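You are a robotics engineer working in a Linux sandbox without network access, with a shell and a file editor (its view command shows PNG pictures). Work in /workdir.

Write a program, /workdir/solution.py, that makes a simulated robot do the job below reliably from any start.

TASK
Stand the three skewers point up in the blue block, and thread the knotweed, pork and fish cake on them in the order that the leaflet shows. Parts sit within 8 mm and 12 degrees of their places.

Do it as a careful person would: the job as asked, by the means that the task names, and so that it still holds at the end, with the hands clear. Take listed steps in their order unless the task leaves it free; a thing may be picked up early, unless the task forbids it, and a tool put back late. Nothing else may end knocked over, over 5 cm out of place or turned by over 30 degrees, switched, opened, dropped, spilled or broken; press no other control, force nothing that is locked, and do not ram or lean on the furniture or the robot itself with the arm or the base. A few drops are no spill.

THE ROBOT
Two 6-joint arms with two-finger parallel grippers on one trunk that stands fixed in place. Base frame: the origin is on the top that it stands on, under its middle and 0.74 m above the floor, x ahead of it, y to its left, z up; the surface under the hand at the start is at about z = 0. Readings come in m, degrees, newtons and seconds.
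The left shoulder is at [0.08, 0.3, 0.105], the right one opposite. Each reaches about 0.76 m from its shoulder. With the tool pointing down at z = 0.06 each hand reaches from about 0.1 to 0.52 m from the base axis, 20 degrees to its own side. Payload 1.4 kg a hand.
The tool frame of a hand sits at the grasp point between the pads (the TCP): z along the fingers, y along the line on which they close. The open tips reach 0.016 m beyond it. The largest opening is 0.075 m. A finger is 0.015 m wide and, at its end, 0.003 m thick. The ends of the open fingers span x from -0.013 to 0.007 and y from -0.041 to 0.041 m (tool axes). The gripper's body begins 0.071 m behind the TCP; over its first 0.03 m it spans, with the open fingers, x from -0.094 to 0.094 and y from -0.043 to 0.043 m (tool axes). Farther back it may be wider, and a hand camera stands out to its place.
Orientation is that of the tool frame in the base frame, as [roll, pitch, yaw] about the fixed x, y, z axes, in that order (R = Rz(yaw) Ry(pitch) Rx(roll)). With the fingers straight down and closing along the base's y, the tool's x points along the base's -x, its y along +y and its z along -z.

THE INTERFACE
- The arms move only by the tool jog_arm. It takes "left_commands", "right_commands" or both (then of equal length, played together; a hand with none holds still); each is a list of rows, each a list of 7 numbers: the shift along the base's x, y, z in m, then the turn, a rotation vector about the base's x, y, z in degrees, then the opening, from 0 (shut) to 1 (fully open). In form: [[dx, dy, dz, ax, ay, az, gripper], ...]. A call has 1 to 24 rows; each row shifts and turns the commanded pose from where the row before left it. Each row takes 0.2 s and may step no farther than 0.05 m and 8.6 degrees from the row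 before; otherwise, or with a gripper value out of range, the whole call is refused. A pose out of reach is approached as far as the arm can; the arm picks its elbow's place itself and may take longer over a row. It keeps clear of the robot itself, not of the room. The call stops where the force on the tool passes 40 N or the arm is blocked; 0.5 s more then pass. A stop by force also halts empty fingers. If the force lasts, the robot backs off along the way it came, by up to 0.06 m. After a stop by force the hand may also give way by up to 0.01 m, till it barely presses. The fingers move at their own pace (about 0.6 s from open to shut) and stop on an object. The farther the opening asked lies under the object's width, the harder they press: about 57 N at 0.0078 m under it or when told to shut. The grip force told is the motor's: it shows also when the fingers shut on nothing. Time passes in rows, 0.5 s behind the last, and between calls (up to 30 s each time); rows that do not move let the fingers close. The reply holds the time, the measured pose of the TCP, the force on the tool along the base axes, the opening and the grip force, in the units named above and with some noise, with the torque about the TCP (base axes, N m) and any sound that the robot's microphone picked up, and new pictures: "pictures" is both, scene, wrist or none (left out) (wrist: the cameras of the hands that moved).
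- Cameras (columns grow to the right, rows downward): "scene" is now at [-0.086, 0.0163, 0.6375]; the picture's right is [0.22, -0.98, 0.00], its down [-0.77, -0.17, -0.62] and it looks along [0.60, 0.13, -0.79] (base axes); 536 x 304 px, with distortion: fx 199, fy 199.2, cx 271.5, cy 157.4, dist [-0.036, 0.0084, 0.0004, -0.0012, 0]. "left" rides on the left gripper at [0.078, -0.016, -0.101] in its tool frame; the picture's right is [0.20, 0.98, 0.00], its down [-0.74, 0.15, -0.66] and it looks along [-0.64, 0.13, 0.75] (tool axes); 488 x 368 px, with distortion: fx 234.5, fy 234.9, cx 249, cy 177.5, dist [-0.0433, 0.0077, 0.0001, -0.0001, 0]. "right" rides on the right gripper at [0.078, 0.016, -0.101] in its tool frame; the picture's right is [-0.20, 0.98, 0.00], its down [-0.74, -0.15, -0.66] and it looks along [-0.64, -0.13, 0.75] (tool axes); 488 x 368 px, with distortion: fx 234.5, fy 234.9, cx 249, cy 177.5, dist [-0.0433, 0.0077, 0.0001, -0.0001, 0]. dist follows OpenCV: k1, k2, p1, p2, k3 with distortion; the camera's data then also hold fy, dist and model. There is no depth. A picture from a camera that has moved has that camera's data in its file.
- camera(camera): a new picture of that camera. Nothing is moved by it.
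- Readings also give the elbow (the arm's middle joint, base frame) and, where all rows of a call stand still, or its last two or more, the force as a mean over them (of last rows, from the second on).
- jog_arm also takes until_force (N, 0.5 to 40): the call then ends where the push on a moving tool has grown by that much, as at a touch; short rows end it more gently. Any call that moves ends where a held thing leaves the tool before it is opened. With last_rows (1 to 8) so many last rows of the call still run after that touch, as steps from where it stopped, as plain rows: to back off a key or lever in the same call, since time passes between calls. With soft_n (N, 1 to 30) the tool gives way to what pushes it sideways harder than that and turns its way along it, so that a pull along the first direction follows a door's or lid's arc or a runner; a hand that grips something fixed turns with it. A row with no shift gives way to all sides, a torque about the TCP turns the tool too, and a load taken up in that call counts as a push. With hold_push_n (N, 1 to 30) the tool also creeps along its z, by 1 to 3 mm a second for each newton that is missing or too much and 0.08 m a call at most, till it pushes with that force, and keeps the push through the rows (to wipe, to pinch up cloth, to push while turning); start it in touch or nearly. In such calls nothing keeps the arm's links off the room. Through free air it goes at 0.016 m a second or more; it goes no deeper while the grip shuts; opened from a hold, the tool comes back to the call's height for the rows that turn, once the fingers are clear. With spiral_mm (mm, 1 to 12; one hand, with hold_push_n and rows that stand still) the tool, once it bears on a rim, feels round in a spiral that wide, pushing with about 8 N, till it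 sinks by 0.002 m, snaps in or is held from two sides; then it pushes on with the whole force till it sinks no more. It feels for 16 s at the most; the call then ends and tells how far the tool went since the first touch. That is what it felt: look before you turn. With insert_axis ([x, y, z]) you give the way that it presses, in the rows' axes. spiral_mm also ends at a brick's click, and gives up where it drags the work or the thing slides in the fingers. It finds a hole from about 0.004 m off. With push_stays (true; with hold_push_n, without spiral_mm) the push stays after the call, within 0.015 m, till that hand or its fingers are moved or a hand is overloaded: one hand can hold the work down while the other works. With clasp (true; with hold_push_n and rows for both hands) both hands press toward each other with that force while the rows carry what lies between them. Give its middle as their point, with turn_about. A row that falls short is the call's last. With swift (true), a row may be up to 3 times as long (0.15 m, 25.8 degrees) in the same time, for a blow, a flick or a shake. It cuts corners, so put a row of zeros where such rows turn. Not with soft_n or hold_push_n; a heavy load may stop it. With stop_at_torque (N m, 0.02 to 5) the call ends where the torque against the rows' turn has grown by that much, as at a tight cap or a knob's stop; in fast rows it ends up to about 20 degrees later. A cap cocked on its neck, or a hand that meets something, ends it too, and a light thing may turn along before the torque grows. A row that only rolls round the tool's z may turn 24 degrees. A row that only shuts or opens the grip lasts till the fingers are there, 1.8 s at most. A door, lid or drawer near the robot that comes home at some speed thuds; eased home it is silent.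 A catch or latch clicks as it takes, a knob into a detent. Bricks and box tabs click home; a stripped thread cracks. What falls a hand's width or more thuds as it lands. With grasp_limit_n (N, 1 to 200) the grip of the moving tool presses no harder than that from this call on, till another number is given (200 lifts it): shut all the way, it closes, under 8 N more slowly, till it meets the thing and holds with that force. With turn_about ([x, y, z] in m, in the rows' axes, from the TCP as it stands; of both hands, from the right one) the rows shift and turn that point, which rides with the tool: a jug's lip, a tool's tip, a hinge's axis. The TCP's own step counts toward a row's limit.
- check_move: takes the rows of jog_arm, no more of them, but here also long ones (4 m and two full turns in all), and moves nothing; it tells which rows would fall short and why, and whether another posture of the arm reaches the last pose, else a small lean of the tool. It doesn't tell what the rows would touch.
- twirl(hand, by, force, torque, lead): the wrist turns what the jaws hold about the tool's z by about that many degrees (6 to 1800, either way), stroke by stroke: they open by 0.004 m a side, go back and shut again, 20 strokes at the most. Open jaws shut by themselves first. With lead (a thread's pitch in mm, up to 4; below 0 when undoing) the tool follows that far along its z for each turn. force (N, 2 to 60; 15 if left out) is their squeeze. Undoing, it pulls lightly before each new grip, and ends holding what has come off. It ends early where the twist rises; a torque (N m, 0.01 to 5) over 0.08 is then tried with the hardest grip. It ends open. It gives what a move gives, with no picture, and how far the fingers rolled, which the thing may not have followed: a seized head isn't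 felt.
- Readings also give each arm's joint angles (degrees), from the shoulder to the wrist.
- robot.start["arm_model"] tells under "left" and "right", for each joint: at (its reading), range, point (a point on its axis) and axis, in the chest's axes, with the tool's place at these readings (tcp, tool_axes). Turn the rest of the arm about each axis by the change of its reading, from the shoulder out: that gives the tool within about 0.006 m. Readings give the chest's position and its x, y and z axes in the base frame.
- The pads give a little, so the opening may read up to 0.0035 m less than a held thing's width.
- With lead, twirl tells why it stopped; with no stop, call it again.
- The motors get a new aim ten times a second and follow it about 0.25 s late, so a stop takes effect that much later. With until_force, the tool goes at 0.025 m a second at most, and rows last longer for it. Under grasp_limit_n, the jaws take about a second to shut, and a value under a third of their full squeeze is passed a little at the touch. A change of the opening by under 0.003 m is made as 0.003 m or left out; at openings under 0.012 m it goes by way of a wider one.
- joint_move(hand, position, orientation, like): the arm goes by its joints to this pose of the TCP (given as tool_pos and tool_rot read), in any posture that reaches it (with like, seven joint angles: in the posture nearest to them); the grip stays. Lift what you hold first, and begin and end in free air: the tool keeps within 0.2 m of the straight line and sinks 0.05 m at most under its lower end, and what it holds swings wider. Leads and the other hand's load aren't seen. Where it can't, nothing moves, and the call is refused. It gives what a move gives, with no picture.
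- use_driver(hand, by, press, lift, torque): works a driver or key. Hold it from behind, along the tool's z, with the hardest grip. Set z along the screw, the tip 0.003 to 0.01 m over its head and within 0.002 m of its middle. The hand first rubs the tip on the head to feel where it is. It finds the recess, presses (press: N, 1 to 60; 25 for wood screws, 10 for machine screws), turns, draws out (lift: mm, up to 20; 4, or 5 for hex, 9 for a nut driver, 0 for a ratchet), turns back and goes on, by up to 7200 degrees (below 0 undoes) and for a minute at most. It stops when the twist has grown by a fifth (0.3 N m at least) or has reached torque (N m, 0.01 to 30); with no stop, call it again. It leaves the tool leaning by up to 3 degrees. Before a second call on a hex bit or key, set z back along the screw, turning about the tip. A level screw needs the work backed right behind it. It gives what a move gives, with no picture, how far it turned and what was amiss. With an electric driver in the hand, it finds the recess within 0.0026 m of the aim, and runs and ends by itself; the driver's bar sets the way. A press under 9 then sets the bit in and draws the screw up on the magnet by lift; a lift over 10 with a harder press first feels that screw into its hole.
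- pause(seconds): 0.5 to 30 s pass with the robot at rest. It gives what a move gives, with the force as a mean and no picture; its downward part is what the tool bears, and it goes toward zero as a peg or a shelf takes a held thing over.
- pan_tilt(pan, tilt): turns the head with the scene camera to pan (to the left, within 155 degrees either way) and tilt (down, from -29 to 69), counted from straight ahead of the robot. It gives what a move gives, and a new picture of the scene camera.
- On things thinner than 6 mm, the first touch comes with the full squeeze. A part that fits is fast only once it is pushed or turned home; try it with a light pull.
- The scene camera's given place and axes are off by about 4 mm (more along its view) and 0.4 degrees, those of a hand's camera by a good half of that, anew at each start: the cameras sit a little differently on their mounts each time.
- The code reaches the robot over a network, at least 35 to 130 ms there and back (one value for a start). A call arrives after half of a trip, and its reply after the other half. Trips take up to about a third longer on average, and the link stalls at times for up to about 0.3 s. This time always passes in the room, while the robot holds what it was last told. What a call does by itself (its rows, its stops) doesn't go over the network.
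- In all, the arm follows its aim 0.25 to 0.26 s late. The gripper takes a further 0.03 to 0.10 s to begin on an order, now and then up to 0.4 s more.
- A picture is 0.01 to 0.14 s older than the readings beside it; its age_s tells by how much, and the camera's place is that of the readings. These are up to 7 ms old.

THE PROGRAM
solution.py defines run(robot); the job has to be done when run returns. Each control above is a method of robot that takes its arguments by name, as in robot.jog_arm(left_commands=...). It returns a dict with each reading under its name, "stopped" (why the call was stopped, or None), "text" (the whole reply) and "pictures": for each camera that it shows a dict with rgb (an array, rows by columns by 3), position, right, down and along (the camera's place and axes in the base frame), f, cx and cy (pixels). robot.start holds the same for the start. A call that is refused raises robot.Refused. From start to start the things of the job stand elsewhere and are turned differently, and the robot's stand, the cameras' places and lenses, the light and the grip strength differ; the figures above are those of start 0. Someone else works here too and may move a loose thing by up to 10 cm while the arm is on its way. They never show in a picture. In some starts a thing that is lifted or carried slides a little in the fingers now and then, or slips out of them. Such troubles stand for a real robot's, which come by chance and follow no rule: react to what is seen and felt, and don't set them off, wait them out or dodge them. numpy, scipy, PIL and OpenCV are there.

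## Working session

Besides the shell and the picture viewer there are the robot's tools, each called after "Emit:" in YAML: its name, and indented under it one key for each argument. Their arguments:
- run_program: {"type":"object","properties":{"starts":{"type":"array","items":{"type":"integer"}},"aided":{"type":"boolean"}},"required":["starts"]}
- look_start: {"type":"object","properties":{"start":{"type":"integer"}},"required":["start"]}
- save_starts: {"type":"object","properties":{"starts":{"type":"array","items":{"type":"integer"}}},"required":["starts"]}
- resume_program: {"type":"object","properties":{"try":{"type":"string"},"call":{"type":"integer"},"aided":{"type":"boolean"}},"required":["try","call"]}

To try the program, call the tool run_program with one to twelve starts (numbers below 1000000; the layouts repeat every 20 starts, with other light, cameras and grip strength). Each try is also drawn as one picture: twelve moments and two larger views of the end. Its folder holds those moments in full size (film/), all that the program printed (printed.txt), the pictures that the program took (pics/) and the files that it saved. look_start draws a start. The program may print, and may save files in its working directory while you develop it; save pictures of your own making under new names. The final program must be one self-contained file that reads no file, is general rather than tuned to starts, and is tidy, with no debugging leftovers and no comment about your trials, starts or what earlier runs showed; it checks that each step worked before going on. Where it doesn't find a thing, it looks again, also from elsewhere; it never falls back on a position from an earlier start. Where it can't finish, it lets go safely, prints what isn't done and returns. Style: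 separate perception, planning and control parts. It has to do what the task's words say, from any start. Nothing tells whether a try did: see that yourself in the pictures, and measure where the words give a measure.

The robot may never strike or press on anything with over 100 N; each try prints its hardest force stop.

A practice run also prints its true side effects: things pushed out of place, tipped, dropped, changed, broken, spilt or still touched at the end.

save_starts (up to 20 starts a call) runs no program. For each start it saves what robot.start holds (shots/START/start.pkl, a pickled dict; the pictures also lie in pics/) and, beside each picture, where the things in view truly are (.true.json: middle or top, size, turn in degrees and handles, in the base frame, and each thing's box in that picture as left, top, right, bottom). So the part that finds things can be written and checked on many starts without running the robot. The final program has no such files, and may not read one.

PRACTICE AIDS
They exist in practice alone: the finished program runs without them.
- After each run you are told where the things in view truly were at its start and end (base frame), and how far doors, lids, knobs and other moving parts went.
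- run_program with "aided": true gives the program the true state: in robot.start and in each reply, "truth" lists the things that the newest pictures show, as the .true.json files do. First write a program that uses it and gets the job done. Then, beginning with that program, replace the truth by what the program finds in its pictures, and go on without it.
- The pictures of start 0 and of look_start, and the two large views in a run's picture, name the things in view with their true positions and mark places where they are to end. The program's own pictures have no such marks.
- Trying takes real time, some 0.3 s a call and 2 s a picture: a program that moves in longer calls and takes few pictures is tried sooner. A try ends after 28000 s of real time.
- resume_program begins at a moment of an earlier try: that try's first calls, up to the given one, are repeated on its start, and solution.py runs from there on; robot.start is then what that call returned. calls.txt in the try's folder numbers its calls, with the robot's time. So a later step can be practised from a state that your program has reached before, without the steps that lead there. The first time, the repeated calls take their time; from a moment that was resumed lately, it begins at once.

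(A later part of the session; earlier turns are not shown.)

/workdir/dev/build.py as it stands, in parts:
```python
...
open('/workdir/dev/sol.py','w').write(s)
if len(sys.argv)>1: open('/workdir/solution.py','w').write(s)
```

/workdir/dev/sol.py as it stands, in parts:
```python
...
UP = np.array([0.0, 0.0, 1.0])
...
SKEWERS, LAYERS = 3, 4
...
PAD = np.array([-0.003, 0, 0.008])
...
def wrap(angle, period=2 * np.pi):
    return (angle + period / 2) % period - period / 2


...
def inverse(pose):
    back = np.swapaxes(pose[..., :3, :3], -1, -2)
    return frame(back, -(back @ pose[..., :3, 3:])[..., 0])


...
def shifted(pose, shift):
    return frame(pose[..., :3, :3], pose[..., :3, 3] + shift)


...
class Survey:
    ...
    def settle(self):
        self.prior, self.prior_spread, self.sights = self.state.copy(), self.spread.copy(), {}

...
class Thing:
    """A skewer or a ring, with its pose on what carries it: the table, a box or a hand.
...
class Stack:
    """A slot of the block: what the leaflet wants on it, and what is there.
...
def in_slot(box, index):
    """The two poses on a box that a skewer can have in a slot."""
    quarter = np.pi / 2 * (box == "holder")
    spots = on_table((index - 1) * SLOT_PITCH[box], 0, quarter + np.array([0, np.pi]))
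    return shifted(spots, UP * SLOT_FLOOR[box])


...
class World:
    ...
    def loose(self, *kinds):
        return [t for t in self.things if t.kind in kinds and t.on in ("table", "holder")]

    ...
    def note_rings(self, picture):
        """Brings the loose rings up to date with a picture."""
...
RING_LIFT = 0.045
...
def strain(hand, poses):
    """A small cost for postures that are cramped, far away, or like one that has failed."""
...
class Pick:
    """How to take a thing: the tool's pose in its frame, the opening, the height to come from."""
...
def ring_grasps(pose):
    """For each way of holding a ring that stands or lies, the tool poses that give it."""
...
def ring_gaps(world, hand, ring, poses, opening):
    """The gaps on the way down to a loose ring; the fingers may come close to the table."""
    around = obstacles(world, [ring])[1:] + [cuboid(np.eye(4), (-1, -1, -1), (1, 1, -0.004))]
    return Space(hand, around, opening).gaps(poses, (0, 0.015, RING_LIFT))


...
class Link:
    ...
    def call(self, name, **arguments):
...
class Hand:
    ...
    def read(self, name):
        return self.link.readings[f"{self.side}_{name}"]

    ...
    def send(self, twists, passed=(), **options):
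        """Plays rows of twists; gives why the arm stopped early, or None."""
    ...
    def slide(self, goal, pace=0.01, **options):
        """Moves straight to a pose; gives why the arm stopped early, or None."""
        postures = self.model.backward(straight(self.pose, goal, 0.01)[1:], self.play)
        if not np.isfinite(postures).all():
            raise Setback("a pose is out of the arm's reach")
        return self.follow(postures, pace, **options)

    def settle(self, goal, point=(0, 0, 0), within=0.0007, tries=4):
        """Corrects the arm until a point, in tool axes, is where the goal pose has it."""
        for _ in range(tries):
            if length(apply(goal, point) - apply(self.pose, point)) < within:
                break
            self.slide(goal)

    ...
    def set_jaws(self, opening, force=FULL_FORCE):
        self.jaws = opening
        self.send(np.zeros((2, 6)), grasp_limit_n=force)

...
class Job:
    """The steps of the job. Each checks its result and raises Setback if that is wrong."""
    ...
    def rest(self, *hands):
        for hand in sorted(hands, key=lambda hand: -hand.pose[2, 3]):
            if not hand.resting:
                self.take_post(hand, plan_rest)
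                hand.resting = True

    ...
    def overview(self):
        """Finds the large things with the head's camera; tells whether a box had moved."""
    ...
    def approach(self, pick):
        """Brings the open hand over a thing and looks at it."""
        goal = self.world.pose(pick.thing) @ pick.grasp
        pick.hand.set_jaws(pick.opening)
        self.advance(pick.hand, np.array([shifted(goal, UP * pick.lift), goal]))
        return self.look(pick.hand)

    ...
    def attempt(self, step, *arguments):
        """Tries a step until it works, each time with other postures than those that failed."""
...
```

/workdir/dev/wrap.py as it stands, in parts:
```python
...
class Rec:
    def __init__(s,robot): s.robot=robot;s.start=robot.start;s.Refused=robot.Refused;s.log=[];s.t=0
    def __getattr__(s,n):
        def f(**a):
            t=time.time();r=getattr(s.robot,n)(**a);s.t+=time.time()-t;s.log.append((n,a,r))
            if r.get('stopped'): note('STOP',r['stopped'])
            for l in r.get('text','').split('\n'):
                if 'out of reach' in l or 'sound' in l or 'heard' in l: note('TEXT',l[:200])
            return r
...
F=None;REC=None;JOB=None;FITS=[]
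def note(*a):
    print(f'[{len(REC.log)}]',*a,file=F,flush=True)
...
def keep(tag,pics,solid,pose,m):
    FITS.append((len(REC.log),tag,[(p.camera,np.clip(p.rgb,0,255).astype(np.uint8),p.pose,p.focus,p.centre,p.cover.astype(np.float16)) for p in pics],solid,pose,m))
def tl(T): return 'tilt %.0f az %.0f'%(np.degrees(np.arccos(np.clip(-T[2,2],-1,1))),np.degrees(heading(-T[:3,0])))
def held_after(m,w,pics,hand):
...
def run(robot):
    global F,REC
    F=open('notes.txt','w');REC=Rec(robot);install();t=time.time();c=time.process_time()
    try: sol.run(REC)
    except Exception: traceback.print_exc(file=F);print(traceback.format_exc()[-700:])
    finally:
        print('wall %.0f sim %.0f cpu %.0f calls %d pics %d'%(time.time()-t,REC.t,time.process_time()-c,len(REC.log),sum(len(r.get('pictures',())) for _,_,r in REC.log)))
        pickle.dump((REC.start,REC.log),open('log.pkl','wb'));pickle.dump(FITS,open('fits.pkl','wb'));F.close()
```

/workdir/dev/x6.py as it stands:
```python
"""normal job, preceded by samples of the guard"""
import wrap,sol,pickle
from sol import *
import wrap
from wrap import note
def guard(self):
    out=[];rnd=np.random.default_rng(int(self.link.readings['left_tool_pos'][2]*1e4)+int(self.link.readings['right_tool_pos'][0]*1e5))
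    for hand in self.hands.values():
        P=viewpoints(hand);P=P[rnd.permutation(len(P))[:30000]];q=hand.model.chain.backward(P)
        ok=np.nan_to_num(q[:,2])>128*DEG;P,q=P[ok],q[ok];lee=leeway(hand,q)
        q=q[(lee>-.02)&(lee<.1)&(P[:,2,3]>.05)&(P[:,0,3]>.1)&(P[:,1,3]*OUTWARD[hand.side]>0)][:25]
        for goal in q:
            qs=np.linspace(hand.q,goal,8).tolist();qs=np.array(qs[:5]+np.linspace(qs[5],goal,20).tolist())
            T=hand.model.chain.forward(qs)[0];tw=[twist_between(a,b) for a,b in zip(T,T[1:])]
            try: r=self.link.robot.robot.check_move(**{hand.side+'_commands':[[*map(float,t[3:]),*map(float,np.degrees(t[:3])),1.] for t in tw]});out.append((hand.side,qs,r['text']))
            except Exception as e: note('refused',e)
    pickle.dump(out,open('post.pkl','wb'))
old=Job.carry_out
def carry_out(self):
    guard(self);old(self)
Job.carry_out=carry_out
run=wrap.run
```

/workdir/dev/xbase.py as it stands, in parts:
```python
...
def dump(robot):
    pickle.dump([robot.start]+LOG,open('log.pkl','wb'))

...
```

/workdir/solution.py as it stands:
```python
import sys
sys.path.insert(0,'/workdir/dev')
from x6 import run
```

```bash
cd /workdir/dev; ls; ls ../runs; cat > pork2.py <<'E'
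import sys,pickle,glob,numpy as np,os
for d in sorted(sum([glob.glob(f'/workdir/runs/{r}*') for r in sys.argv[1:]],[])):
    if not os.path.exists(d+'/log.pkl'): continue
    st,log=pickle.load(open(d+'/log.pkl','rb'));out=[]
    last={'left':None,'right':None};t=0
    for i,(n,a,r) in enumerate(log):
        for s in last:
            if s+'_commands' in a and last[s] is not None:
                g=a[s+'_commands'][-1][6]*75
                if 19<g<27.5 and last[s]>26.9 and g<last[s]-1 and 'grasp_limit_n' in a:
                    out.append('%d:%.1f>%.1f=%.1f/%.1f %.1fs%s'%(i+1,last[s],g,r[s+'_opening']*1000,r[s+'_grasp_force'],r['time_s']-t,'*' if r['stopped'] else ''))
            if s+'_opening' in r: last[s]=r[s+'_opening']*1000
        t=r.get('time_s',t)
    print(d[-11:],' | '.join(out))
E
python3 pork2.py 015 016 017
```

```text
__pycache__
a1.py
a2.py
boxfit.py
build.py
cam.py
dry.py
ed.py
full.py
fv.py
grips.py
ins.py
jumps.py
kin.py
load.py
mont.py
mv.py
pork.py
pv.py
replay.py
sol.py
src
t_col.py
t_held.py
t_leaf.py
t_rings.py
t_rings2.py
t_scene.py
t_survey.py
t_twist.py
t_twist2.py
t_twist3.py
t_twist4.py
tr.py
twist_data.py
v1.py
v2.py
v3.py
wrap.py
x1.py
x2.py
x3.py
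x4.py
x5.py
x6.py
xbase.py
002_start1
003_start0
004_start8
005_start0
005_start12
005_start14
005_start3
006_start1
006_start2
007_start1
008_start2
009_start2
010_start2
011_start2
012_start0
012_start1
012_start3
012_start4
012_start5
012_start6
012_start7
012_start9
013_start17
014_start10
014_start11
014_start13
014_start15
014_start17
014_start19
014_start3
014_start4
015_start13
015_start15
015_start19
015_start3
016_start0
016_start1
016_start2
016_start5
016_start6
016_start7
016_start8
016_start9
017_start12
017_start13
017_start14
017_start15
017_start16
017_start17
017_start18
017_start19
017_start3
017_start9
015_start13 
015_start15 
015_start19 
/015_start3 
/016_start0 48:75.1>26.0=26.3/0.1 3.9s | 260:31.1>23.6=21.8/2.9 1.4s | 437:31.1>23.6=22.2/3.2 1.4s | 502:31.1>23.6=21.8/2.6 1.0s
/016_start1 49:74.9>26.0=26.2/0.2 3.5s | 291:30.4>23.6=23.4/1.7 1.3s | 474:30.1>23.6=23.4/1.8 1.0s | 543:30.8>23.6=22.4/2.3 1.0s*
/016_start2 49:74.9>26.0=26.3/0.0 3.7s | 213:31.0>23.6=22.3/1.3 1.3s | 215:30.2>22.9=22.0/2.7 0.9s* | 395:31.0>23.6=22.7/2.3 1.3s | 518:31.0>23.6=23.0/1.8 1.3s
/016_start5 47:75.0>26.0=25.8/0.1 3.8s | 255:31.1>23.6=22.1/2.4 1.5s | 432:31.1>23.6=22.5/2.3 1.4s | 497:31.1>23.6=22.5/2.1 1.4s
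/016_start6 48:74.9>26.0=25.9/0.0 3.8s | 243:31.0>23.6=23.0/1.9 0.9s* | 442:31.0>23.6=22.1/3.0 1.1s | 572:30.7>23.6=22.1/4.7 1.0s*
/016_start7 44:74.9>26.0=25.8/0.1 3.7s | 217:31.2>23.6=23.2/4.1 1.0s | 398:30.8>23.6=22.0/2.9 1.0s | 517:30.8>23.6=23.6/2.1 0.9s*
/016_start8 47:75.0>26.0=26.5/0.0 3.6s | 207:30.9>23.6=22.8/4.0 1.5s | 391:30.9>23.6=23.0/3.2 1.2s* | 518:30.9>23.6=23.0/4.0 1.2s*
/016_start9 47:75.0>26.0=26.2/0.0 3.5s | 491:31.0>23.6=23.0/2.0 1.2s | 662:31.0>23.6=22.2/2.3 1.4s | 737:31.0>23.6=22.2/2.3 1.2s
017_start12 60:75.0>26.0=25.8/0.1 3.4s | 226:31.1>23.6=22.1/2.3 1.4s | 416:30.9>23.6=22.5/1.8 1.0s* | 530:30.7>23.6=23.9/1.8 1.3s
017_start13 49:75.0>26.0=26.5/0.1 3.8s | 295:31.1>23.6=23.2/3.1 1.2s* | 494:30.8>23.6=23.7/0.0 1.7s | 496:29.9>22.9=22.8/0.0 1.3s | 498:28.8>22.2=21.9/0.0 1.2s | 500:27.8>21.2=21.2/1.5 1.3s | 580:31.1>23.6=23.0/2.4 1.5s
017_start14 44:75.0>26.0=26.5/0.0 3.3s | 291:31.1>23.6=22.3/1.9 1.2s | 465:31.1>23.6=22.7/3.0 0.9s* | 517:30.7>23.6=24.1/1.9 1.2s
017_start15 45:75.0>26.0=25.8/0.1 3.4s | 213:31.0>23.6=22.0/2.2 1.4s | 414:31.0>23.6=22.0/2.9 1.0s | 527:30.8>23.6=22.6/4.2 1.0s*
017_start16 53:75.0>26.0=25.8/0.1 3.9s | 291:30.8>23.6=23.0/3.4 1.4s | 465:30.5>23.6=23.0/1.9 0.9s* | 530:30.8>23.6=22.7/3.1 1.6s
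017_start17 45:75.0>26.0=25.8/0.0 3.0s | 200:30.9>23.6=23.4/1.9 1.0s* | 380:30.9>23.6=24.0/0.1 1.4s | 382:30.0>22.9=23.1/0.0 1.1s | 384:29.1>22.2=22.2/0.0 1.1s | 386:28.2>21.2=21.3/1.1 1.1s | 511:30.6>23.6=24.0/1.8 1.3s
017_start18 47:74.9>26.0=25.9/0.1 3.4s | 183:31.0>23.6=23.7/3.3 1.1s* | 357:31.0>23.6=23.0/2.0 1.0s* | 471:30.7>23.6=22.4/4.4 2.6s*
/017_start3 45:75.1>26.0=25.8/0.0 2.9s | 192:30.9>23.6=22.8/3.4 0.9s* | 363:30.9>23.6=22.8/4.0 1.4s | 474:30.6>23.6=24.1/3.5 1.1s | 493:74.8>25.0=25.2/0.1 2.4s
/017_start9 64:75.0>26.0=26.2/0.0 3.5s | 272:31.0>23.6=22.2/2.2 1.4s | 440:31.0>23.6=22.4/3.1 1.4s | 497:31.0>23.6=21.9/2.9 1.2s | 523:30.6>23.6=23.6/0.2 1.5s | 525:29.6>22.9=22.6/0.1 1.0s | 527:29.6>22.2=22.6/0.1 1.2s | 529:28.7>21.2=21.7/0.0 1.3s | 556:30.6>23.6=23.6/0.0 1.0s | 558:29.6>22.9=22.6/0.0 1.2s | 560:29.6>22.2=22.6/0.0 1.2s | 562:28.7>21.2=21.7/0.2 5.8s | 589:30.8>23.6=22.6/2.0 1.2s*
```

```bash
cd /workdir/dev; cat x5.py | head -70; for d in ../runs/015*; do ls $d | tr '\n' ' '; echo; grep -i -E 'pork|ask|width' $d/notes.txt | cut -c1-400 | head -24; done
```

```text
"""pork grips, early release of skewers, guard near the post"""
import wrap,sol,pickle
from sol import *
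import wrap
from wrap import note
def post(self):
    out=[];rnd=np.random.default_rng(int(self.link.readings['left_tool_pos'][2]*1e4))
    for hand in self.hands.values():
        P=viewpoints(hand);q=hand.model.chain.backward(P)
        g=Space(hand,[cylinder((0,0,0),(0,0,.7),.065)],.075);idx=rnd.permutation(len(P))[:6000];P,q=P[idx],q[idx]
        ok=(leeway(hand,q)>.03)&(P[:,2,3]>.08);P,q=P[ok],q[ok];c=g.clearance(q);q=q[(c<0)&(c>-.02)][:20]
        for goal in q:
            qs=np.linspace(hand.q,goal,8).tolist();qs=np.array(qs[:5]+np.linspace(qs[5],goal,20).tolist())
            T=hand.model.chain.forward(qs)[0];tw=[twist_between(a,b) for a,b in zip(T,T[1:])]
            try: r=self.link.robot.check_move(**{hand.side+'_commands':[[*map(float,t[3:]),*map(float,np.degrees(t[:3])),1.] for t in tw]});out.append((hand.side,qs,r['text']))
            except Exception as e: note('refused',e)
    pickle.dump(out,open('post.pkl','wb'))
def carry_out(self):
    world,hands=self.world,self.hands.values()
    post(self)
    self.overview()
    world.things=[Thing("skewer","holder",in_slot("holder",i)[0]) for i in range(SKEWERS)]
    self.attempt(self.take_stock)
    for hand in hands: self.attempt(self.calibrate,hand,5)
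    world.stacks=[Stack(['pork']*4) for _ in range(3)]
    self.attempt(self.scan_trays)
    hand=self.hands['right'];self.rest(self.hands['left'])
    for ring,ask in zip(sorted(world.loose('pork'),key=lambda r:-r.local[1,3]),(.023,.022,.021)):
        out=[]
        for k in range(4):
            try:
                poses=dict(ring_grasps(ring.local))[30];g=ring_gaps(world,hand,ring,poses,.039)
                best=np.argsort(-(np.minimum(g,.004)-strain(hand,poses)))[2*k]
                pick=Pick(0,hand,ring,inverse(ring.local)@poses[best],.039,RING_LIFT);pl=ring.local
                world.note_rings(self.approach(pick));goal=shifted(poses[best],(ring.local-pl)[:3,3])
                hand.slide(shifted(goal,.03*UP));hand.slide(goal,.008);hand.settle(goal,PAD,.001,2)
                if k%2: hand.set_jaws(.030)
                hand.jaws=ask;st=hand.send(np.zeros((2,6)));a=(hand.opening*1000,hand.read('grasp_force'))
                st2=hand.slide(shifted(goal,.04*UP),.007);b=(hand.opening*1000,hand.read('grasp_force'))
                out.append('%.1f/%.1f%s>%.1f/%.1f%s'%(*a,'!'*bool(st),*b,'!'*bool(st2)))
                hand.slide(shifted(goal,.001*UP),.007);hand.set_jaws(.039);hand.slide(shifted(goal,.045*UP))
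            except Setback as e: out.append(str(e))
        print('pork y %.0f ask %.0f'%(ring.local[1,3]*1000,ask*1000),*out)
    sol.STAGES=lambda full:(.007,);sol.CAUGHT=.003
    while world.free_slots("block"): self.attempt(self.stand_skewer)
    self.rest(*hands);self.overview()
Job.carry_out=carry_out
run=wrap.run
calls.txt film film.png fits.pkl log.pkl notes.txt pics post.pkl printed.txt solution.py 
[77] PICK right pork [ 258.  -204.4   12. ] tilt 30 az 72 rating 0.0000 open 0.039 m 0.73
[88] PICK right pork [ 258.4 -205.1   12. ] tilt 30 az 84 rating 0.0000 open 0.039 m 0.80
[99] PICK right pork [ 258.9 -204.8   12. ] tilt 30 az 102 rating 0.0000 open 0.039 m 0.76
[110] PICK right pork [ 259.1 -205.8   12. ] tilt 30 az 72 rating 0.0000 open 0.039 m 0.74
[122] PICK right pork [ 296.6 -249.8   12. ] tilt 30 az 54 rating 0.0000 open 0.039 m 0.74
[134] PICK right pork [ 296.7 -249.8   12. ] tilt 30 az 54 rating 0.0000 open 0.039 m 0.76
[147] PICK right pork [ 295.5 -247.8   12. ] tilt 30 az 72 rating 0.0000 open 0.039 m 0.68
[159] PICK right pork [ 295.3 -246.6   12. ] tilt 30 az 96 rating 0.0000 open 0.039 m 0.63
[172] PICK right pork [ 291.6 -317.1   12. ] tilt 30 az 78 rating 0.0000 open 0.039 m 0.69
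[182] PICK right pork [ 290.  -316.1   12. ] tilt 30 az 66 rating 0.0000 open 0.039 m 0.71
[193] PICK right pork [ 290.  -316.1   12. ] tilt 30 az 54 rating 0.0000 open 0.039 m 0.48
[203] PICK right pork [ 287.1 -316.3   12. ] tilt 30 az 78 rating 0.0000 open 0.039 m 0.48
calls.txt film film.png fits.pkl log.pkl notes.txt pics post.pkl printed.txt solution.py 
[78] PICK right pork [229.1 -97.   12. ] tilt 30 az 96 rating 0.0000 open 0.039 m 0.79
[88] PICK right pork [229.1 -97.   12. ] tilt 30 az 108 rating 0.0000 open 0.039 m 0.79
[100] PICK right pork [230.1 -97.2  12. ] tilt 30 az 126 rating 0.0000 open 0.039 m 0.78
[110] PICK right pork [230.2 -96.8  12. ] tilt 30 az 96 rating 0.0000 open 0.039 m 0.71
[121] PICK right pork [ 229.4 -149.3   12. ] tilt 30 az 102 rating 0.0000 open 0.039 m 0.86
[131] PICK right pork [ 228.8 -148.8   12. ] tilt 30 az 114 rating 0.0000 open 0.039 m 0.82
[144] PICK right pork [ 229.7 -147.8   12. ] tilt 30 az 96 rating 0.0000 open 0.039 m 0.75
[154] PICK right pork [ 232.4 -147.6   12. ] tilt 30 az 120 rating 0.0000 open 0.039 m 0.80
[166] PICK right pork [ 229.9 -202.    12. ] tilt 30 az 108 rating 0.0000 open 0.039 m 0.91
[176] PICK right pork [ 228.3 -201.2   12. ] tilt 30 az 96 rating 0.0000 open 0.039 m 0.81
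[188] PICK right pork [ 229.7 -199.9   12. ] tilt 30 az 84 rating 0.0000 open 0.039 m 0.81
[200] PICK right pork [ 231.5 -201.    12. ] tilt 30 az 108 rating 0.0000 open 0.039 m 0.80
calls.txt film film.png fits.pkl log.pkl notes.txt pics post.pkl printed.txt solution.py 
[81] PICK right pork [ 280.3 -149.5   12. ] tilt 30 az -0 rating 0.0000 open 0.039 m 0.76
[94] PICK right pork [ 279.1 -150.5   12. ] tilt 30 az -0 rating 0.0000 open 0.039 m 0.75
[107] PICK right pork [ 280.6 -148.8   12. ] tilt 30 az -18 rating 0.0000 open 0.039 m 0.75
[117] PICK right pork [ 283.3 -146.2   12. ] tilt 30 az -42 rating 0.0000 open 0.039 m 0.75
[128] PICK right pork [ 296.5 -197.1   12. ] tilt 30 az -60 rating 0.0000 open 0.039 m 0.82
[138] PICK right pork [ 295.7 -198.    12. ] tilt 30 az -48 rating 0.0000 open 0.039 m 0.75
[151] PICK right pork [ 297.7 -196.3   12. ] tilt 30 az -36 rating 0.0000 open 0.039 m 0.75
[163] PICK right pork [ 299.2 -194.3   12. ] tilt 30 az -60 rating 0.0000 open 0.039 m 0.75
[176] PICK right pork [ 279.9 -256.5   12. ] tilt 30 az -66 rating 0.0000 open 0.039 m 0.79
[188] PICK right pork [ 280.2 -256.    12. ] tilt 30 az -54 rating 0.0000 open 0.039 m 0.76
[199] PICK right pork [ 282.3 -254.8   12. ] tilt 30 az -42 rating 0.0000 open 0.039 m 0.77
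[210] PICK right pork [ 284.2 -254.1   12. ] tilt 30 az -66 rating 0.0000 open 0.039 m 0.76
calls.txt film film.png fits.pkl log.pkl notes.txt pics post.pkl printed.txt solution.py 
[77] PICK right pork [ 225.9 -145.2   12. ] tilt 30 az 72 rating 0.0000 open 0.039 m 0.78
[89] PICK right pork [ 226.2 -144.8   12. ] tilt 30 az 84 rating 0.0000 open 0.039 m 0.83
[100] PICK right pork [ 228.  -144.9   12. ] tilt 30 az 102 rating 0.0000 open 0.039 m 0.82
[110] PICK right pork [ 230.3 -143.1   12. ] tilt 30 az 84 rating 0.0000 open 0.039 m 0.79
[121] PICK right pork [ 226.1 -198.    12. ] tilt 30 az 84 rating 0.0000 open 0.039 m 0.84
[131] PICK right pork [ 226.2 -197.8   12. ] tilt 30 az 96 rating 0.0000 open 0.039 m 0.82
[142] PICK right pork [ 227.2 -199.4   12. ] tilt 30 az 84 rating 0.0000 open 0.039 m 0.79
[152] PICK right pork [ 228.7 -199.6   12. ] tilt 30 az 108 rating 0.0000 open 0.039 m 0.79
[163] PICK right pork [ 226.4 -249.8   12. ] tilt 30 az -18 rating 0.0000 open 0.039 m 0.79
[173] PICK right pork [ 226.6 -248.8   12. ] tilt 30 az -30 rating 0.0000 open 0.039 m 0.78
[184] PICK right pork [ 227.7 -248.    12. ] tilt 30 az -48 rating 0.0000 open 0.039 m 0.77
[194] PICK right pork [ 228.4 -246.6   12. ] tilt 30 az -54 rating 0.0000 open 0.039 m 0.75
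```

```bash
cd /workdir/dev; for d in ../runs/015*; do echo $d; grep -E 'pork|side' $d/printed.txt | cut -c1-300; done; python3 - <<'E'
import pickle,glob
for d in sorted(glob.glob('/workdir/runs/01[234]*')):
    try: st,log=pickle.load(open(d+'/log.pkl','rb'))
    except Exception: continue
    notes=open(d+'/notes.txt').read().split('\n');out=[]
    for k,l in enumerate(notes):
        if 'PICK' in l and 'pork' in l:
            a=int(l[1:l.index(']')]);s=l.split()[2];seq=[];on=False;prev=None;t=0
            for i in range(a,min(a+30,len(log))):
                n,ar,r=log[i]
                if s+'_commands' in ar:
                    g=ar[s+'_commands'][0][6]*75
                    if g<25.5: on=True
                    if on and g>33: break
                    if on and len(seq)<3: seq.append('%s%.1f/%.1f'%('[%.1f>%.1f,L%s,%.1fs]'%(prev,g,ar.get('grasp_limit_n'),r['time_s']-t) if not seq or 'grasp_limit_n' in ar else '',r[s+'_opening']*1000,r[s+'_grasp_force']))
                    prev=r[s+'_opening']*1000
                t=r.get('time_s',t)
            out.append(' '.join(seq))
    print(d[-11:],' | '.join(out))
E
```

```text
../runs/015_start13
pork y -204 ask 23 23.2/1.3>23.2/1.6 22.3/4.5!>22.3/3.7 21.9/4.4!>21.9/4.3 23.0/2.0!>23.0/2.1
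pork y -247 ask 22 20.0/8.0!>21.4/0.0 21.4/0.0>21.4/0.0 21.9/1.4>21.9/0.8 22.1/1.7>22.3/2.5
pork y -316 ask 21 20.5/0.1!>20.5/0.1 21.4/0.0>21.4/0.1 20.7/0.8>20.7/0.2 20.7/0.4>20.7/0.1
../runs/015_start15
pork y -96 ask 23 23.6/2.5>23.6/2.7 22.0/2.6!>21.8/3.4 23.4/3.0>23.4/2.8 22.2/3.4>22.2/3.1
pork y -148 ask 22 21.6/5.0!>21.6/5.0 22.0/2.8!>22.0/3.0 21.4/5.4!>21.6/6.3 21.2/4.1>21.2/3.8
pork y -200 ask 21 20.8/4.4!>20.8/4.8 21.6/5.5>21.6/5.2 21.8/6.9>21.8/6.4 21.6/3.9>21.6/3.9
../runs/015_start19
pork y -145 ask 23 23.5/3.0>23.5/2.7 22.3/5.5!>22.3/5.5 22.0/3.3!>21.7/2.8 23.2/3.3>23.2/2.7
pork y -196 ask 22 21.2/5.3!>21.2/5.6 21.2/3.5!>21.2/3.4 21.5/4.7!>21.5/4.8 22.3/4.4>22.3/4.2
pork y -253 ask 21 20.9/4.4!>20.9/4.0 21.5/3.9>21.5/2.9 21.5/6.2>21.5/5.1 20.0/8.8!>20.0/8.7
../runs/015_start3
pork y -141 ask 23 23.8/4.9>23.8/4.1 23.1/2.5!>23.1/2.1 22.1/5.4!>22.1/4.6 23.5/1.7>23.5/1.2
pork y -198 ask 22 21.4/4.0!>21.1/4.4 20.7/4.3>20.7/4.7 22.4/3.1>22.4/3.1 22.4/3.7>22.4/4.5
pork y -246 ask 21 20.1/6.5!>20.1/6.8 21.8/4.1>21.8/4.5 21.8/5.8>21.8/6.2 21.8/5.0>21.8/4.2
/012_start0 [37.7>0.0,L3,2.0s]20.0/6.1 20.0/5.9 20.0/5.6 | [37.7>0.0,L3,2.0s]20.0/6.1 20.0/5.9 20.0/5.6 | [37.7>0.0,L3,2.0s]20.0/6.1 20.0/5.9 20.0/5.6 | [38.9>0.0,L3,2.6s]19.2/6.7 19.2/6.5 19.2/6.6 | [39.2>0.0,L3,3.1s]16.6/0.5 15.5/6.2 15.5/6.9
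/012_start1 [39.2>0.0,L3,2.7s]19.2/17.7 17.5/7.0 17.5/7.3 | [39.2>0.0,L3,2.7s]19.2/17.7 17.5/7.0 17.5/7.3 | [39.2>0.0,L3,2.5s]20.6/4.8 20.6/5.3 20.6/5.2 | [39.2>0.0,L3,2.5s]20.6/4.8 20.6/5.3 20.6/5.2 | [37.8>0.0,L3,1.6s]23.4/2.9 23.4/2.4 23.4/2.4
/012_start3 
/012_start4 
/012_start5 [39.1>0.0,L3,2.0s]20.4/6.1 20.2/5.9 20.2/5.7 | [39.1>0.0,L3,2.0s]20.4/6.1 20.2/5.9 20.2/5.7 | [39.1>0.0,L3,2.2s]21.8/2.9 21.8/2.4 21.8/3.3 | [38.9>0.0,L3,2.5s]19.9/6.9 19.9/7.1 19.9/7.5
/012_start6 [38.9>0.0,L3,2.2s]21.6/2.7 21.6/2.8 21.6/3.3
/012_start7 [39.1>0.0,L3,2.0s]23.9/2.0 23.9/2.2 23.9/2.5 | [39.1>0.0,L3,2.0s]21.3/4.4 21.3/4.4 21.3/4.6
/012_start9 
014_start10 [39.1>22.0,L6,1.9s]21.1/3.4 21.1/3.8 21.1/3.8 | [39.1>22.0,L6,1.8s]21.1/4.1 21.1/3.9 21.1/4.2 | [39.1>22.0,L6,1.9s]21.8/5.1 21.8/4.6 21.8/4.3
014_start11 [37.7>22.0,L6,2.0s]22.6/3.6 22.6/4.8 22.6/4.0 | [39.2>22.0,L6,1.8s]21.5/3.5 21.5/3.2 21.5/3.3 | [39.2>22.0,L6,2.0s]22.2/3.0 22.2/2.3 22.2/2.1
014_start13 [39.1>22.0,L6,2.1s]22.3/0.1 | [39.1>22.0,L6,1.8s]21.4/0.9 21.4/1.0 21.4/0.3 | [38.0>22.0,L6,1.9s]20.7/4.8 20.7/5.1 20.7/4.7 | [38.0>22.0,L6,1.9s]20.7/4.8 20.7/5.1 20.7/4.7 | [38.0>22.0,L6,2.1s]22.1/5.5 22.1/5.5 | [38.0>22.0,L6,2.1s]22.1/5.5 22.1/5.5 22.1/5.5
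014_start15 [39.0>22.0,L6,2.2s]21.8/0.0 | [37.8>22.0,L6,1.8s]21.6/0.4 | [37.6>22.0,L6,2.1s]20.0/7.0 21.8/0.1 21.8/0.0 | [37.8>22.0,L6,2.0s]20.0/7.4 21.8/1.4 | [37.8>22.0,L6,2.0s]20.0/7.4 21.8/1.4 21.8/1.1 | [39.0>22.0,L6,2.0s]20.4/2.1 20.4/1.8 20.6/1.2 | [39.0>22.0,L6,2.0s]23.0/0.1 | [38.0>22.0,L6,1.8s]22.0/0.1 | [39.2>22.0,L6,2.1s]23.2/0.1 | [38.0>22.0,L6,1.8s]22.0/1.2 22.2/0.6 22.2/0.2
014_start17 [39.0>22.0,L6,2.2s]21.3/3.5 21.3/3.5 21.3/3.3 | [38.1>22.0,L6,2.2s]22.2/2.5 22.2/2.1 22.2/2.4 | [39.0>22.0,L6,2.2s]21.3/4.4 21.0/4.4 21.0/4.2
014_start19 [38.9>22.0,L6,2.0s]16.2/23.4 22.3/0.0 22.3/0.1 | [37.7>22.0,L6,1.8s]22.6/3.1 22.6/3.4 22.6/3.1 | [38.9>22.0,L6,2.0s]21.2/7.4 21.2/6.5 21.2/6.9 | [38.9>22.0,L6,2.0s]22.9/0.2 | [38.9>22.0,L6,2.0s]22.9/0.1 | [38.9>22.0,L6,2.0s]22.9/0.1 | [39.4>22.0,L6,1.8s]21.5/1.6 21.5/1.2 21.5/1.2
/014_start3 [39.1>22.0,L6,2.2s]22.1/5.7 22.1/5.2 22.1/5.2 | [37.7>22.0,L6,1.9s]22.1/0.8 | [39.1>22.0,L6,1.7s]21.1/1.1 21.1/1.1 21.1/1.2 | [39.1>22.0,L6,1.9s]21.4/4.0 21.4/3.4 21.4/3.1
/014_start4 [38.6>22.0,L6,2.0s]21.6/3.5 21.6/3.0 21.6/3.2 | [40.6>22.0,L6,1.8s]21.5/8.9 20.4/6.0 20.4/5.8 | [39.0>22.0,L6,2.1s]22.1/2.6 22.2/2.4 22.1/2.5
```

```bash
cd /workdir; df -h . | tail -1; du -sh runs; free -m | head -2; grep -l -E "log.pkl|fits.pkl" dev/*.py
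python3 - <<'E'
s=open('/workdir/dev/wrap.py').read()
s=s.replace("s.t+=time.time()-t;s.log.append((n,a,r))","s.t+=time.time()-t;s.log.append((n,a,{k:v for k,v in r.items() if k!='pictures'}));s.pics+=len(r.get('pictures',()));pickle.dump((n,a,r),s.out);s.out.flush()")
s=s.replace("s.log=[];s.t=0","s.log=[];s.t=0;s.pics=0;s.out=open('log.stream','wb');pickle.dump(robot.start,s.out)")
s=s.replace("    FITS.append((len(REC.log)","    pickle.dump((len(REC.log)").replace("solid,pose,m))\ndef tl","solid,pose,m),FITS);FITS.flush()\ndef tl")
s=s.replace("global F,REC\n    F=","global F,REC,FITS\n    FITS=open('fits.stream','wb');F=")
s=s.replace("sum(len(r.get('pictures',())) for _,_,r in REC.log)))","REC.pics),'MB',resource.getrusage(resource.RUSAGE_SELF).ru_maxrss//1024)")
s=s.replace("        pickle.dump((REC.start,REC.log),open('log.pkl','wb'));pickle.dump(FITS,open('fits.pkl','wb'));F.close()","        F.close()")
s=s.replace("import sys,pickle,","import resource,sys,pickle,")
open('/workdir/dev/wrap.py','w').write(s)
open('/workdir/dev/pack.py','w').write('''import glob,pickle,os
def items(f):
    out=[]
    with open(f,'rb') as h:
        while True:
            try: out.append(pickle.load(h))
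            except Exception: return out
for f in glob.glob('/workdir/runs/*/log.stream'):
    x=items(f);pickle.dump((x[0],x[1:]),open(f[:-6]+'pkl','wb'));os.remove(f)
for f in glob.glob('/workdir/runs/*/fits.stream'):
    pickle.dump(items(f),open(f[:-6]+'pkl','wb'));os.remove(f)
''')
open('/workdir/dev/x7.py','w').write('''"""pork: response to ways of closing"""
import wrap,sol,pickle
from sol import *
import wrap
from wrap import note
def carry_out(self):
    world,hands=self.world,self.hands.values()
    self.overview()
    world.things=[Thing("skewer","holder",in_slot("holder",i)[0]) for i in range(SKEWERS)]
    self.attempt(self.take_stock)
    hand=self.hands['right'];self.attempt(self.calibrate,self.hands['left'],2);self.attempt(self.calibrate,hand,5)
    world.stacks=[Stack(['pork']*4) for _ in range(3)]
    self.attempt(self.scan_trays)
    self.rest(self.hands['left'])
    def go(*ws):
        for w in ws: hand.jaws=w/1000;st=hand.send(np.zeros((2,6)))
        return '%.1f/%.1f%s'%(hand.opening*1000,hand.read('grasp_force'),'!'*bool(st))
    def ramp(a,b):
        go(a);r=self.link.call('jog_arm',right_commands=[[0,0,0,0,0,0,float(w/75)] for w in np.linspace(a,b,8)[1:]]);hand.jaws=b/1000
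        return '%.1f/%.1f%s'%(hand.opening*1000,hand.read('grasp_force'),'!'*bool(r['stopped']))
    for k,ring in enumerate(sorted(world.loose('pork'),key=lambda r:-r.local[1,3])):
        try:
            poses=dict(ring_grasps(ring.local))[30];g=ring_gaps(world,hand,ring,poses,.039)
            best=np.argsort(-(np.minimum(g,.004)-strain(hand,poses)))[0]
            pick=Pick(0,hand,ring,inverse(ring.local)@poses[best],.039,RING_LIFT);pl=ring.local
            world.note_rings(self.approach(pick));goal=shifted(poses[best],(ring.local-pl)[:3,3])
            hand.slide(shifted(goal,.03*UP));hand.slide(goal,.008);hand.settle(goal,PAD,.001,2)
            if k==0:
                for a in (27,26.5,26,25.5,25,24.5,24,26,25,23.5,23,26,25,24): note('A',a,go(a+7,a+3.3,a))
            if k==1:
                note('B 32>25',*[go(32,25) for _ in range(8)]);note('B 32>28.3>25',*[go(32,28.3,25) for _ in range(6)]);note('B 30.6>23.6',*[go(30.6,23.6) for _ in range(8)]);note('B 32>25',*[go(32,25) for _ in range(2)])
            if k==2:
                note('C 32>28.3>25',*[go(32,28.3,25) for _ in range(4)]);note('C ramp 32>25',*[ramp(32,25) for _ in range(4)]);note('C 31>27.3>24',*[go(31,27.3,24) for _ in range(6)]);note('C 39>25',*[go(39,25) for _ in range(4)])
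            hand.set_jaws(.039);hand.slide(shifted(goal,.045*UP))
        except Setback as e: note('SET',e)
Job.carry_out=carry_out
run=wrap.run
''')
open('/workdir/solution.py','w').write("import sys\nsys.path.insert(0,'/workdir/dev')\nfrom x7 import run\n")
E
cd dev; python3 -c "import x7"
```

```text
/dev/vda        252G   15G   67G  19% /
12G	runs
               total        used        free      shared  buff/cache   available
Mem:            3984         353        2850          13        1018        3631
dev/a1.py
dev/full.py
dev/fv.py
dev/grips.py
dev/jumps.py
dev/load.py
dev/pork2.py
dev/pv.py
dev/replay.py
dev/t_rings2.py
dev/t_survey.py
dev/twist_data.py
dev/wrap.py
dev/xbase.py
```

Emit:
run_program:
  starts: [13,17,9,3]
  aided: true

```text
start 13: the program ran to its end; ended at 286 s after 198 calls; force stops 0; side effects: ks pork1 broken; picture: runs/018_start13/film.png
truly, at the start (base frame, m): blue skewer block middle [0.322, -0.018, 0.02], turned 90.0 degrees; bamboo skewer middle [0.267, 0.151, 0.081], turned -91.0 degrees; bamboo skewer middle [0.317, 0.151, 0.081], turned -91.0 degrees; bamboo skewer middle [0.367, 0.151, 0.081], turned -91.0 degrees; pork roll middle [0.262, -0.208, 0.012], turned -89.0 degrees; knotweed ring middle [0.278, 0.367, 0.013], turned -90.0 degrees; pork roll middle [0.3, -0.253, 0.012], turned -104.0 degrees; knotweed ring middle [0.267, 0.284, 0.01], turned -52.0 degrees; knotweed ring middle [0.307, 0.266, 0.01], turned -128.0 degrees; fish cake ring middle [0.326, -0.206, 0.012], turned -89.0 degrees; knotweed ring middle [0.342, 0.367, 0.013], turned -90.0 degrees; pork roll middle [0.295, -0.319, 0.012], turned -108.0 degrees; fish cake ring middle [0.352, -0.245, 0.012], turned -34.0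 degrees; knotweed ring middle [0.342, 0.315, 0.013], turned -90.0 degrees; fish cake ring middle [0.346, -0.315, 0.012], turned -118.0 degrees; knotweed ring middle [0.351, 0.264, 0.01], turned 91.0 degrees
truly, at the end (base frame, m): blue skewer block middle [0.322, -0.018, 0.02], turned 90.0 degrees; bamboo skewer middle [0.267, 0.151, 0.081], turned -91.0 degrees; bamboo skewer middle [0.317, 0.151, 0.081], turned -91.0 degrees; bamboo skewer middle [0.367, 0.151, 0.081], turned -91.0 degrees; pork roll middle [0.261, -0.207, 0.012], turned -85.0 degrees; knotweed ring middle [0.278, 0.367, 0.013], turned -90.0 degrees; pork roll middle [0.301, -0.253, 0.012], turned -104.0 degrees; knotweed ring middle [0.267, 0.284, 0.01], turned -52.0 degrees; knotweed ring middle [0.307, 0.266, 0.01], turned -128.0 degrees; fish cake ring middle [0.326, -0.206, 0.012], turned -89.0 degrees; knotweed ring middle [0.342, 0.367, 0.013], turned -90.0 degrees; pork roll middle [0.294, -0.318, 0.012], turned -122.0 degrees; fish cake ring middle [0.352, -0.245, 0.012], turned -34.0 degrees; knotweed ring middle [0.342, 0.315, 0.013], turned -90.0 degrees; fish cake ring middle [0.346, -0.315, 0.012], turned -118.0 degrees; knotweed ring middle [0.351, 0.264, 0.01], turned 91.0 degrees
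[198] Done.
wall 299 sim 282 cpu 17 calls 198 pics 16 MB 236

start 17: the program ran to its end; ended at 268 s after 195 calls; force stops 0; side effects: ks pork0 broken; ks pork2 broken; picture: runs/018_start17/film.png
truly, at the start (base frame, m): blue skewer block middle [0.194, 0.002, 0.02], turned 125.0 degrees; bamboo skewer middle [0.184, 0.147, 0.081], turned -91.0 degrees; bamboo skewer middle [0.234, 0.147, 0.081], turned -91.0 degrees; bamboo skewer middle [0.284, 0.146, 0.081], turned -91.0 degrees; pork roll middle [0.194, -0.187, 0.012], turned -88.0 degrees; pork roll middle [0.196, -0.239, 0.012], turned -88.0 degrees; knotweed ring middle [0.174, 0.329, 0.013], turned -91.0 degrees; knotweed ring middle [0.199, 0.286, 0.01], turned 126.0 degrees; fish cake ring middle [0.258, -0.185, 0.012], turned -88.0 degrees; knotweed ring middle [0.239, 0.38, 0.013], turned -91.0 degrees; pork roll middle [0.2, -0.308, 0.012], turned 73.0 degrees; fish cake ring middle [0.26, -0.237, 0.012], turned -88.0 degrees; knotweed ring middle [0.22, 0.32, 0.01], turned 21.0 degrees; fish cake ring middle [0.261, -0.289, 0.012], turned -88.0 degrees; knotweed ring middle [0.255, 0.305, 0.01], turned -116.0 degrees; pork roll tray middle [0.228, -0.238, 0.009], turned -88.0 degrees
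truly, at the end (base frame, m): blue skewer block middle [0.194, 0.002, 0.02], turned 125.0 degrees; bamboo skewer middle [0.184, 0.147, 0.081], turned -91.0 degrees; bamboo skewer middle [0.234, 0.147, 0.081], turned -91.0 degrees; bamboo skewer middle [0.284, 0.146, 0.081], turned -91.0 degrees; pork roll middle [0.193, -0.188, 0.012], turned -73.0 degrees; knotweed ring middle [0.175, 0.381, 0.013], turned -91.0 degrees; pork roll middle [0.194, -0.239, 0.012], turned -101.0 degrees; knotweed ring middle [0.174, 0.329, 0.013], turned -91.0 degrees; knotweed ring middle [0.199, 0.286, 0.01], turned 126.0 degrees; fish cake ring middle [0.258, -0.185, 0.012], turned -88.0 degrees; knotweed ring middle [0.239, 0.38, 0.013], turned -91.0 degrees; pork roll middle [0.2, -0.309, 0.012], turned 68.0 degrees; fish cake ring middle [0.26, -0.237, 0.012], turned -88.0 degrees; knotweed ring middle [0.22, 0.32, 0.01], turned 21.0 degrees; fish cake ring middle [0.261, -0.289, 0.012], turned -88.0 degrees; knotweed ring middle [0.255, 0.305, 0.01], turned -116.0 degrees
[195] Done.
wall 282 sim 267 cpu 15 calls 195 pics 16 MB 237

start 9: the program ran to its end; ended at 268 s after 198 calls; force stops 0; side effects: ks pork0 broken; ks pork1 broken; ks pork2 broken; picture: runs/018_start9/film.png
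truly, at the start (base frame, m): blue skewer block middle [0.207, -0.006, 0.02], turned -137.0 degrees; bamboo skewer middle [0.199, 0.135, 0.081], turned -86.0 degrees; bamboo skewer middle [0.249, 0.139, 0.081], turned -86.0 degrees; bamboo skewer middle [0.299, 0.143, 0.081], turned -86.0 degrees; pork roll middle [0.228, -0.198, 0.012], turned -90.0 degrees; knotweed ring middle [0.228, 0.367, 0.013], turned -90.0 degrees; pork roll middle [0.228, -0.25, 0.012], turned -90.0 degrees; knotweed ring middle [0.228, 0.315, 0.013], turned -90.0 degrees; knotweed ring middle [0.228, 0.263, 0.013], turned -90.0 degrees; fish cake ring middle [0.292, -0.198, 0.012], turned -90.0 degrees; knotweed ring middle [0.292, 0.367, 0.013], turned -90.0 degrees; pork roll middle [0.23, -0.312, 0.012], turned -102.0 degrees; fish cake ring middle [0.276, -0.257, 0.012], turned 17.0 degrees; knotweed ring middle [0.292, 0.315, 0.013], turned -90.0 degrees; fish cake ring middle [0.292, -0.302, 0.012], turned -90.0 degrees; knotweed ring middle [0.27, 0.282, 0.01], turned 144.0 degrees
truly, at the end (base frame, m): blue skewer block middle [0.207, -0.006, 0.02], turned -137.0 degrees; bamboo skewer middle [0.199, 0.135, 0.081], turned -86.0 degrees; bamboo skewer middle [0.249, 0.139, 0.081], turned -86.0 degrees; bamboo skewer middle [0.299, 0.143, 0.081], turned -86.0 degrees; pork roll middle [0.229, -0.197, 0.012], turned -79.0 degrees; knotweed ring middle [0.228, 0.367, 0.013], turned -90.0 degrees; pork roll middle [0.229, -0.252, 0.012], turned -75.0 degrees; knotweed ring middle [0.228, 0.315, 0.013], turned -90.0 degrees; knotweed ring middle [0.228, 0.263, 0.013], turned -90.0 degrees; fish cake ring middle [0.292, -0.198, 0.012], turned -90.0 degrees; knotweed ring middle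 [0.292, 0.367, 0.013], turned -90.0 degrees; pork roll middle [0.23, -0.311, 0.012], turned -88.0 degrees; fish cake ring middle [0.276, -0.257, 0.012], turned 17.0 degrees; knotweed ring middle [0.292, 0.315, 0.013], turned -90.0 degrees; fish cake ring middle [0.292, -0.302, 0.012], turned -90.0 degrees; knotweed ring middle [0.27, 0.282, 0.01], turned 144.0 degrees
[198] Done.
wall 268 sim 252 cpu 15 calls 198 pics 16 MB 237

start 3: the program ran to its end; ended at 274 s after 196 calls; force stops 0; side effects: ks pork2 broken; picture: runs/018_start3/film.png
truly, at the start (base frame, m): blue skewer block middle [0.261, 0.009, 0.02], turned -14.0 degrees; bamboo skewer middle [0.236, 0.212, 0.081], turned -93.0 degrees; bamboo skewer middle [0.286, 0.209, 0.081], turned -93.0 degrees; bamboo skewer middle [0.336, 0.207, 0.081], turned -93.0 degrees; pork roll middle [0.228, -0.148, 0.012], turned -90.0 degrees; pork roll middle [0.228, -0.2, 0.012], turned -90.0 degrees; knotweed ring middle [0.228, 0.365, 0.013], turned -90.0 degrees; knotweed ring middle [0.228, 0.313, 0.013], turned -90.0 degrees; fish cake ring middle [0.292, -0.148, 0.012], turned -90.0 degrees; knotweed ring middle [0.292, 0.417, 0.013], turned -90.0 degrees; pork roll middle [0.228, -0.252, 0.012], turned -90.0 degrees; fish cake ring middle [0.292, -0.2, 0.012], turned -90.0 degrees; knotweed ring middle [0.292, 0.365, 0.013], turned -90.0 degrees; fish cake ring middle [0.267, -0.251, 0.012], turned 89.0 degrees; knotweed ring middle [0.314, 0.313, 0.01], turned 83.0 degrees; skewer holder middle [0.289, 0.209, 0.013], turned -93.0 degrees
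truly, at the end (base frame, m): blue skewer block middle [0.261, 0.009, 0.02], turned -14.0 degrees; bamboo skewer middle [0.236, 0.212, 0.081], turned -93.0 degrees; bamboo skewer middle [0.286, 0.209, 0.081], turned -93.0 degrees; bamboo skewer middle [0.336, 0.207, 0.081], turned -93.0 degrees; pork roll middle [0.227, -0.148, 0.012], turned -86.0 degrees; knotweed ring middle [0.228, 0.417, 0.013], turned -90.0 degrees; pork roll middle [0.228, -0.2, 0.012], turned -86.0 degrees; knotweed ring middle [0.228, 0.365, 0.013], turned -90.0 degrees; knotweed ring middle [0.228, 0.313, 0.013], turned -90.0 degrees; fish cake ring middle [0.292, -0.148, 0.012], turned -90.0 degrees; knotweed ring middle [0.292, 0.417, 0.013], turned -90.0 degrees; pork roll middle [0.228, -0.251, 0.012], turned -86.0 degrees; fish cake ring middle [0.292, -0.2, 0.012], turned -90.0 degrees; knotweed ring middle [0.292, 0.365, 0.013], turned -90.0 degrees; fish cake ring middle [0.267, -0.251, 0.012], turned 89.0 degrees; knotweed ring middle [0.314, 0.313, 0.01], turned 83.0 degrees
[196] Done.
wall 297 sim 281 cpu 16 calls 196 pics 16 MB 236
```

```bash
cd /workdir; python3 dev/pack.py; for d in runs/018*; do echo $d; grep -E '^\[[0-9]+\] A' $d/notes.txt | cut -d' ' -f3- | tr ' \n' ': '; echo; grep -E '^\[[0-9]+\] (B|C|SET)' $d/notes.txt; done; grep -h STOP runs/018*/notes.txt | cut -d' ' -f2- | sort | uniq -c
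```

```text
runs/018_start13
27:26.9/0.1 26.5:26.0/0.0 26:26.0/0.0 25.5:26.0/0.0 25:25.1/0.4 24.5:24.4/0.7 24:22.3/2.4 26:26.2/0.0 25:25.3/0.1 23.5:23.7/2.7 23:23.0/1.9! 26:26.0/0.1 25:25.1/0.1 24:24.4/1.9 
[104] B 32>25 25.3/0.0 25.3/0.0 25.3/0.0 25.3/0.1 25.3/0.0 25.3/0.0 25.3/0.0 25.3/0.1
[122] B 32>28.3>25 25.3/0.0 25.3/0.0 25.3/0.1 25.3/0.1 25.3/0.1 25.3/0.1
[138] B 30.6>23.6 23.5/1.5 23.7/1.9! 23.9/0.9 22.3/2.1 23.5/1.5! 23.7/1.8 23.7/0.0 23.7/0.0
[142] B 32>25 24.6/0.1 24.6/0.1
[162] C 32>28.3>25 24.8/1.0 25.1/1.2 25.3/1.2 23.0/2.2
[170] C ramp 32>25 25.8/0.0 25.8/0.1 25.8/0.0 25.8/0.0
[188] C 31>27.3>24 24.2/1.8 22.3/1.6 22.3/2.7 22.3/2.3 22.5/4.3 22.3/2.7
[196] C 39>25 24.8/1.6 25.1/0.4 25.1/0.1 25.1/0.0
runs/018_start17
27:27.0/0.2 26.5:26.1/1.1 26:26.4/0.8 25.5:25.5/1.0 25:24.6/2.0 24.5:24.3/0.2 24:24.3/0.0 26:26.1/0.1 25:25.2/0.0 23.5:23.1/0.1 23:23.1/0.0 26:26.1/0.0 25:25.2/0.2 24:24.3/0.1 
[101] B 32>25 23.4/1.7 26.1/0.1 25.2/0.1 25.2/0.0 25.2/0.0 25.2/0.2 25.2/0.0 25.2/0.0
[119] B 32>28.3>25 25.2/0.0 25.2/0.1 25.2/0.1 25.2/0.0 25.2/0.1 25.2/0.1
[135] B 30.6>23.6 22.2/2.6 21.9/2.7 21.9/2.8 22.2/2.2 21.9/2.9 22.5/4.4 24.0/4.7 24.0/1.4
[139] B 32>25 24.9/0.4 24.9/0.0
[159] C 32>28.3>25 25.5/0.0 25.5/0.1 25.5/0.0 25.5/0.0
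[167] C ramp 32>25 26.4/0.2 26.4/0.2 26.4/0.0 26.4/0.0
[185] C 31>27.3>24 24.3/0.1 24.3/0.1 24.3/0.1 24.3/0.1 24.3/0.0 24.3/0.1
[193] C 39>25 25.5/0.0 25.5/0.1 25.5/0.1 25.5/0.1
runs/018_start3
27:26.9/0.1 26.5:25.8/0.1 26:25.8/0.0 25.5:25.8/0.1 25:25.2/1.0 24.5:24.5/1.4 24:22.8/4.9 26:25.8/0.1 25:24.8/0.9 23.5:22.4/3.0! 23:23.1/2.7! 26:26.2/0.0 25:25.2/0.1 24:22.1/2.3 
[103] B 32>25 25.5/1.2 25.8/0.1 25.2/0.0 25.2/0.1 25.2/0.0 25.2/0.0 25.2/0.2 25.2/0.1
[121] B 32>28.3>25 25.2/0.1 25.2/0.0 25.2/0.0 25.2/0.0 25.2/0.1 25.2/0.0
[137] B 30.6>23.6 22.1/3.5 23.8/2.7 22.4/4.4 23.8/2.6 22.1/2.7 22.4/2.4 24.1/4.0 22.1/2.5
[141] B 32>25 25.2/0.1 25.2/0.0
[160] C 32>28.3>25 25.2/0.6 25.5/0.7 25.5/0.3 25.5/0.1
[168] C ramp 32>25 26.5/0.0 26.5/0.1 25.5/0.0 26.5/0.2
[186] C 31>27.3>24 22.1/2.7 22.4/1.9 22.4/3.7 24.5/3.9 24.1/0.1 24.1/0.1
[194] C 39>25 25.2/0.0 25.2/0.0 25.2/0.0 25.2/0.1
runs/018_start9
27:27.0/0.1 26.5:26.2/1.4 26:26.2/0.7 25.5:25.5/0.8 25:23.2/2.5 24.5:24.3/1.8 24:22.0/2.3 26:26.0/0.1 25:25.1/0.1 23.5:23.4/2.1! 23:22.4/4.0 26:26.0/0.0 25:25.1/0.1 24:24.3/0.2 
[103] B 32>25 23.4/3.4 23.4/2.3 23.4/2.4 23.0/1.4 25.1/0.0 25.1/0.1 25.1/0.1 25.1/0.1
[121] B 32>28.3>25 25.1/0.0 25.1/0.1 25.1/0.0 25.1/0.0 25.1/0.1 25.1/0.1
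[137] B 30.6>23.6 23.9/0.1 23.9/0.2 23.9/0.0 23.9/0.0 23.9/0.0 23.9/0.0 23.9/0.1 23.9/0.0
[141] B 32>25 25.1/0.0 25.1/0.1
[162] C 32>28.3>25 23.8/2.1 24.9/1.0 25.1/0.1 25.1/0.2
[170] C ramp 32>25 25.1/0.0 26.0/0.0 26.0/0.1 26.0/0.1
[188] C 31>27.3>24 24.1/0.0 24.1/0.0 24.1/0.0 24.1/0.0 24.1/0.0 24.1/0.1
[196] C 39>25 25.1/0.0 25.1/0.0 25.1/0.0 25.1/0.2
      6 STOP stopped in row 2 (right hand): the held thing left the tool; the commanded pose is now the measured one
```

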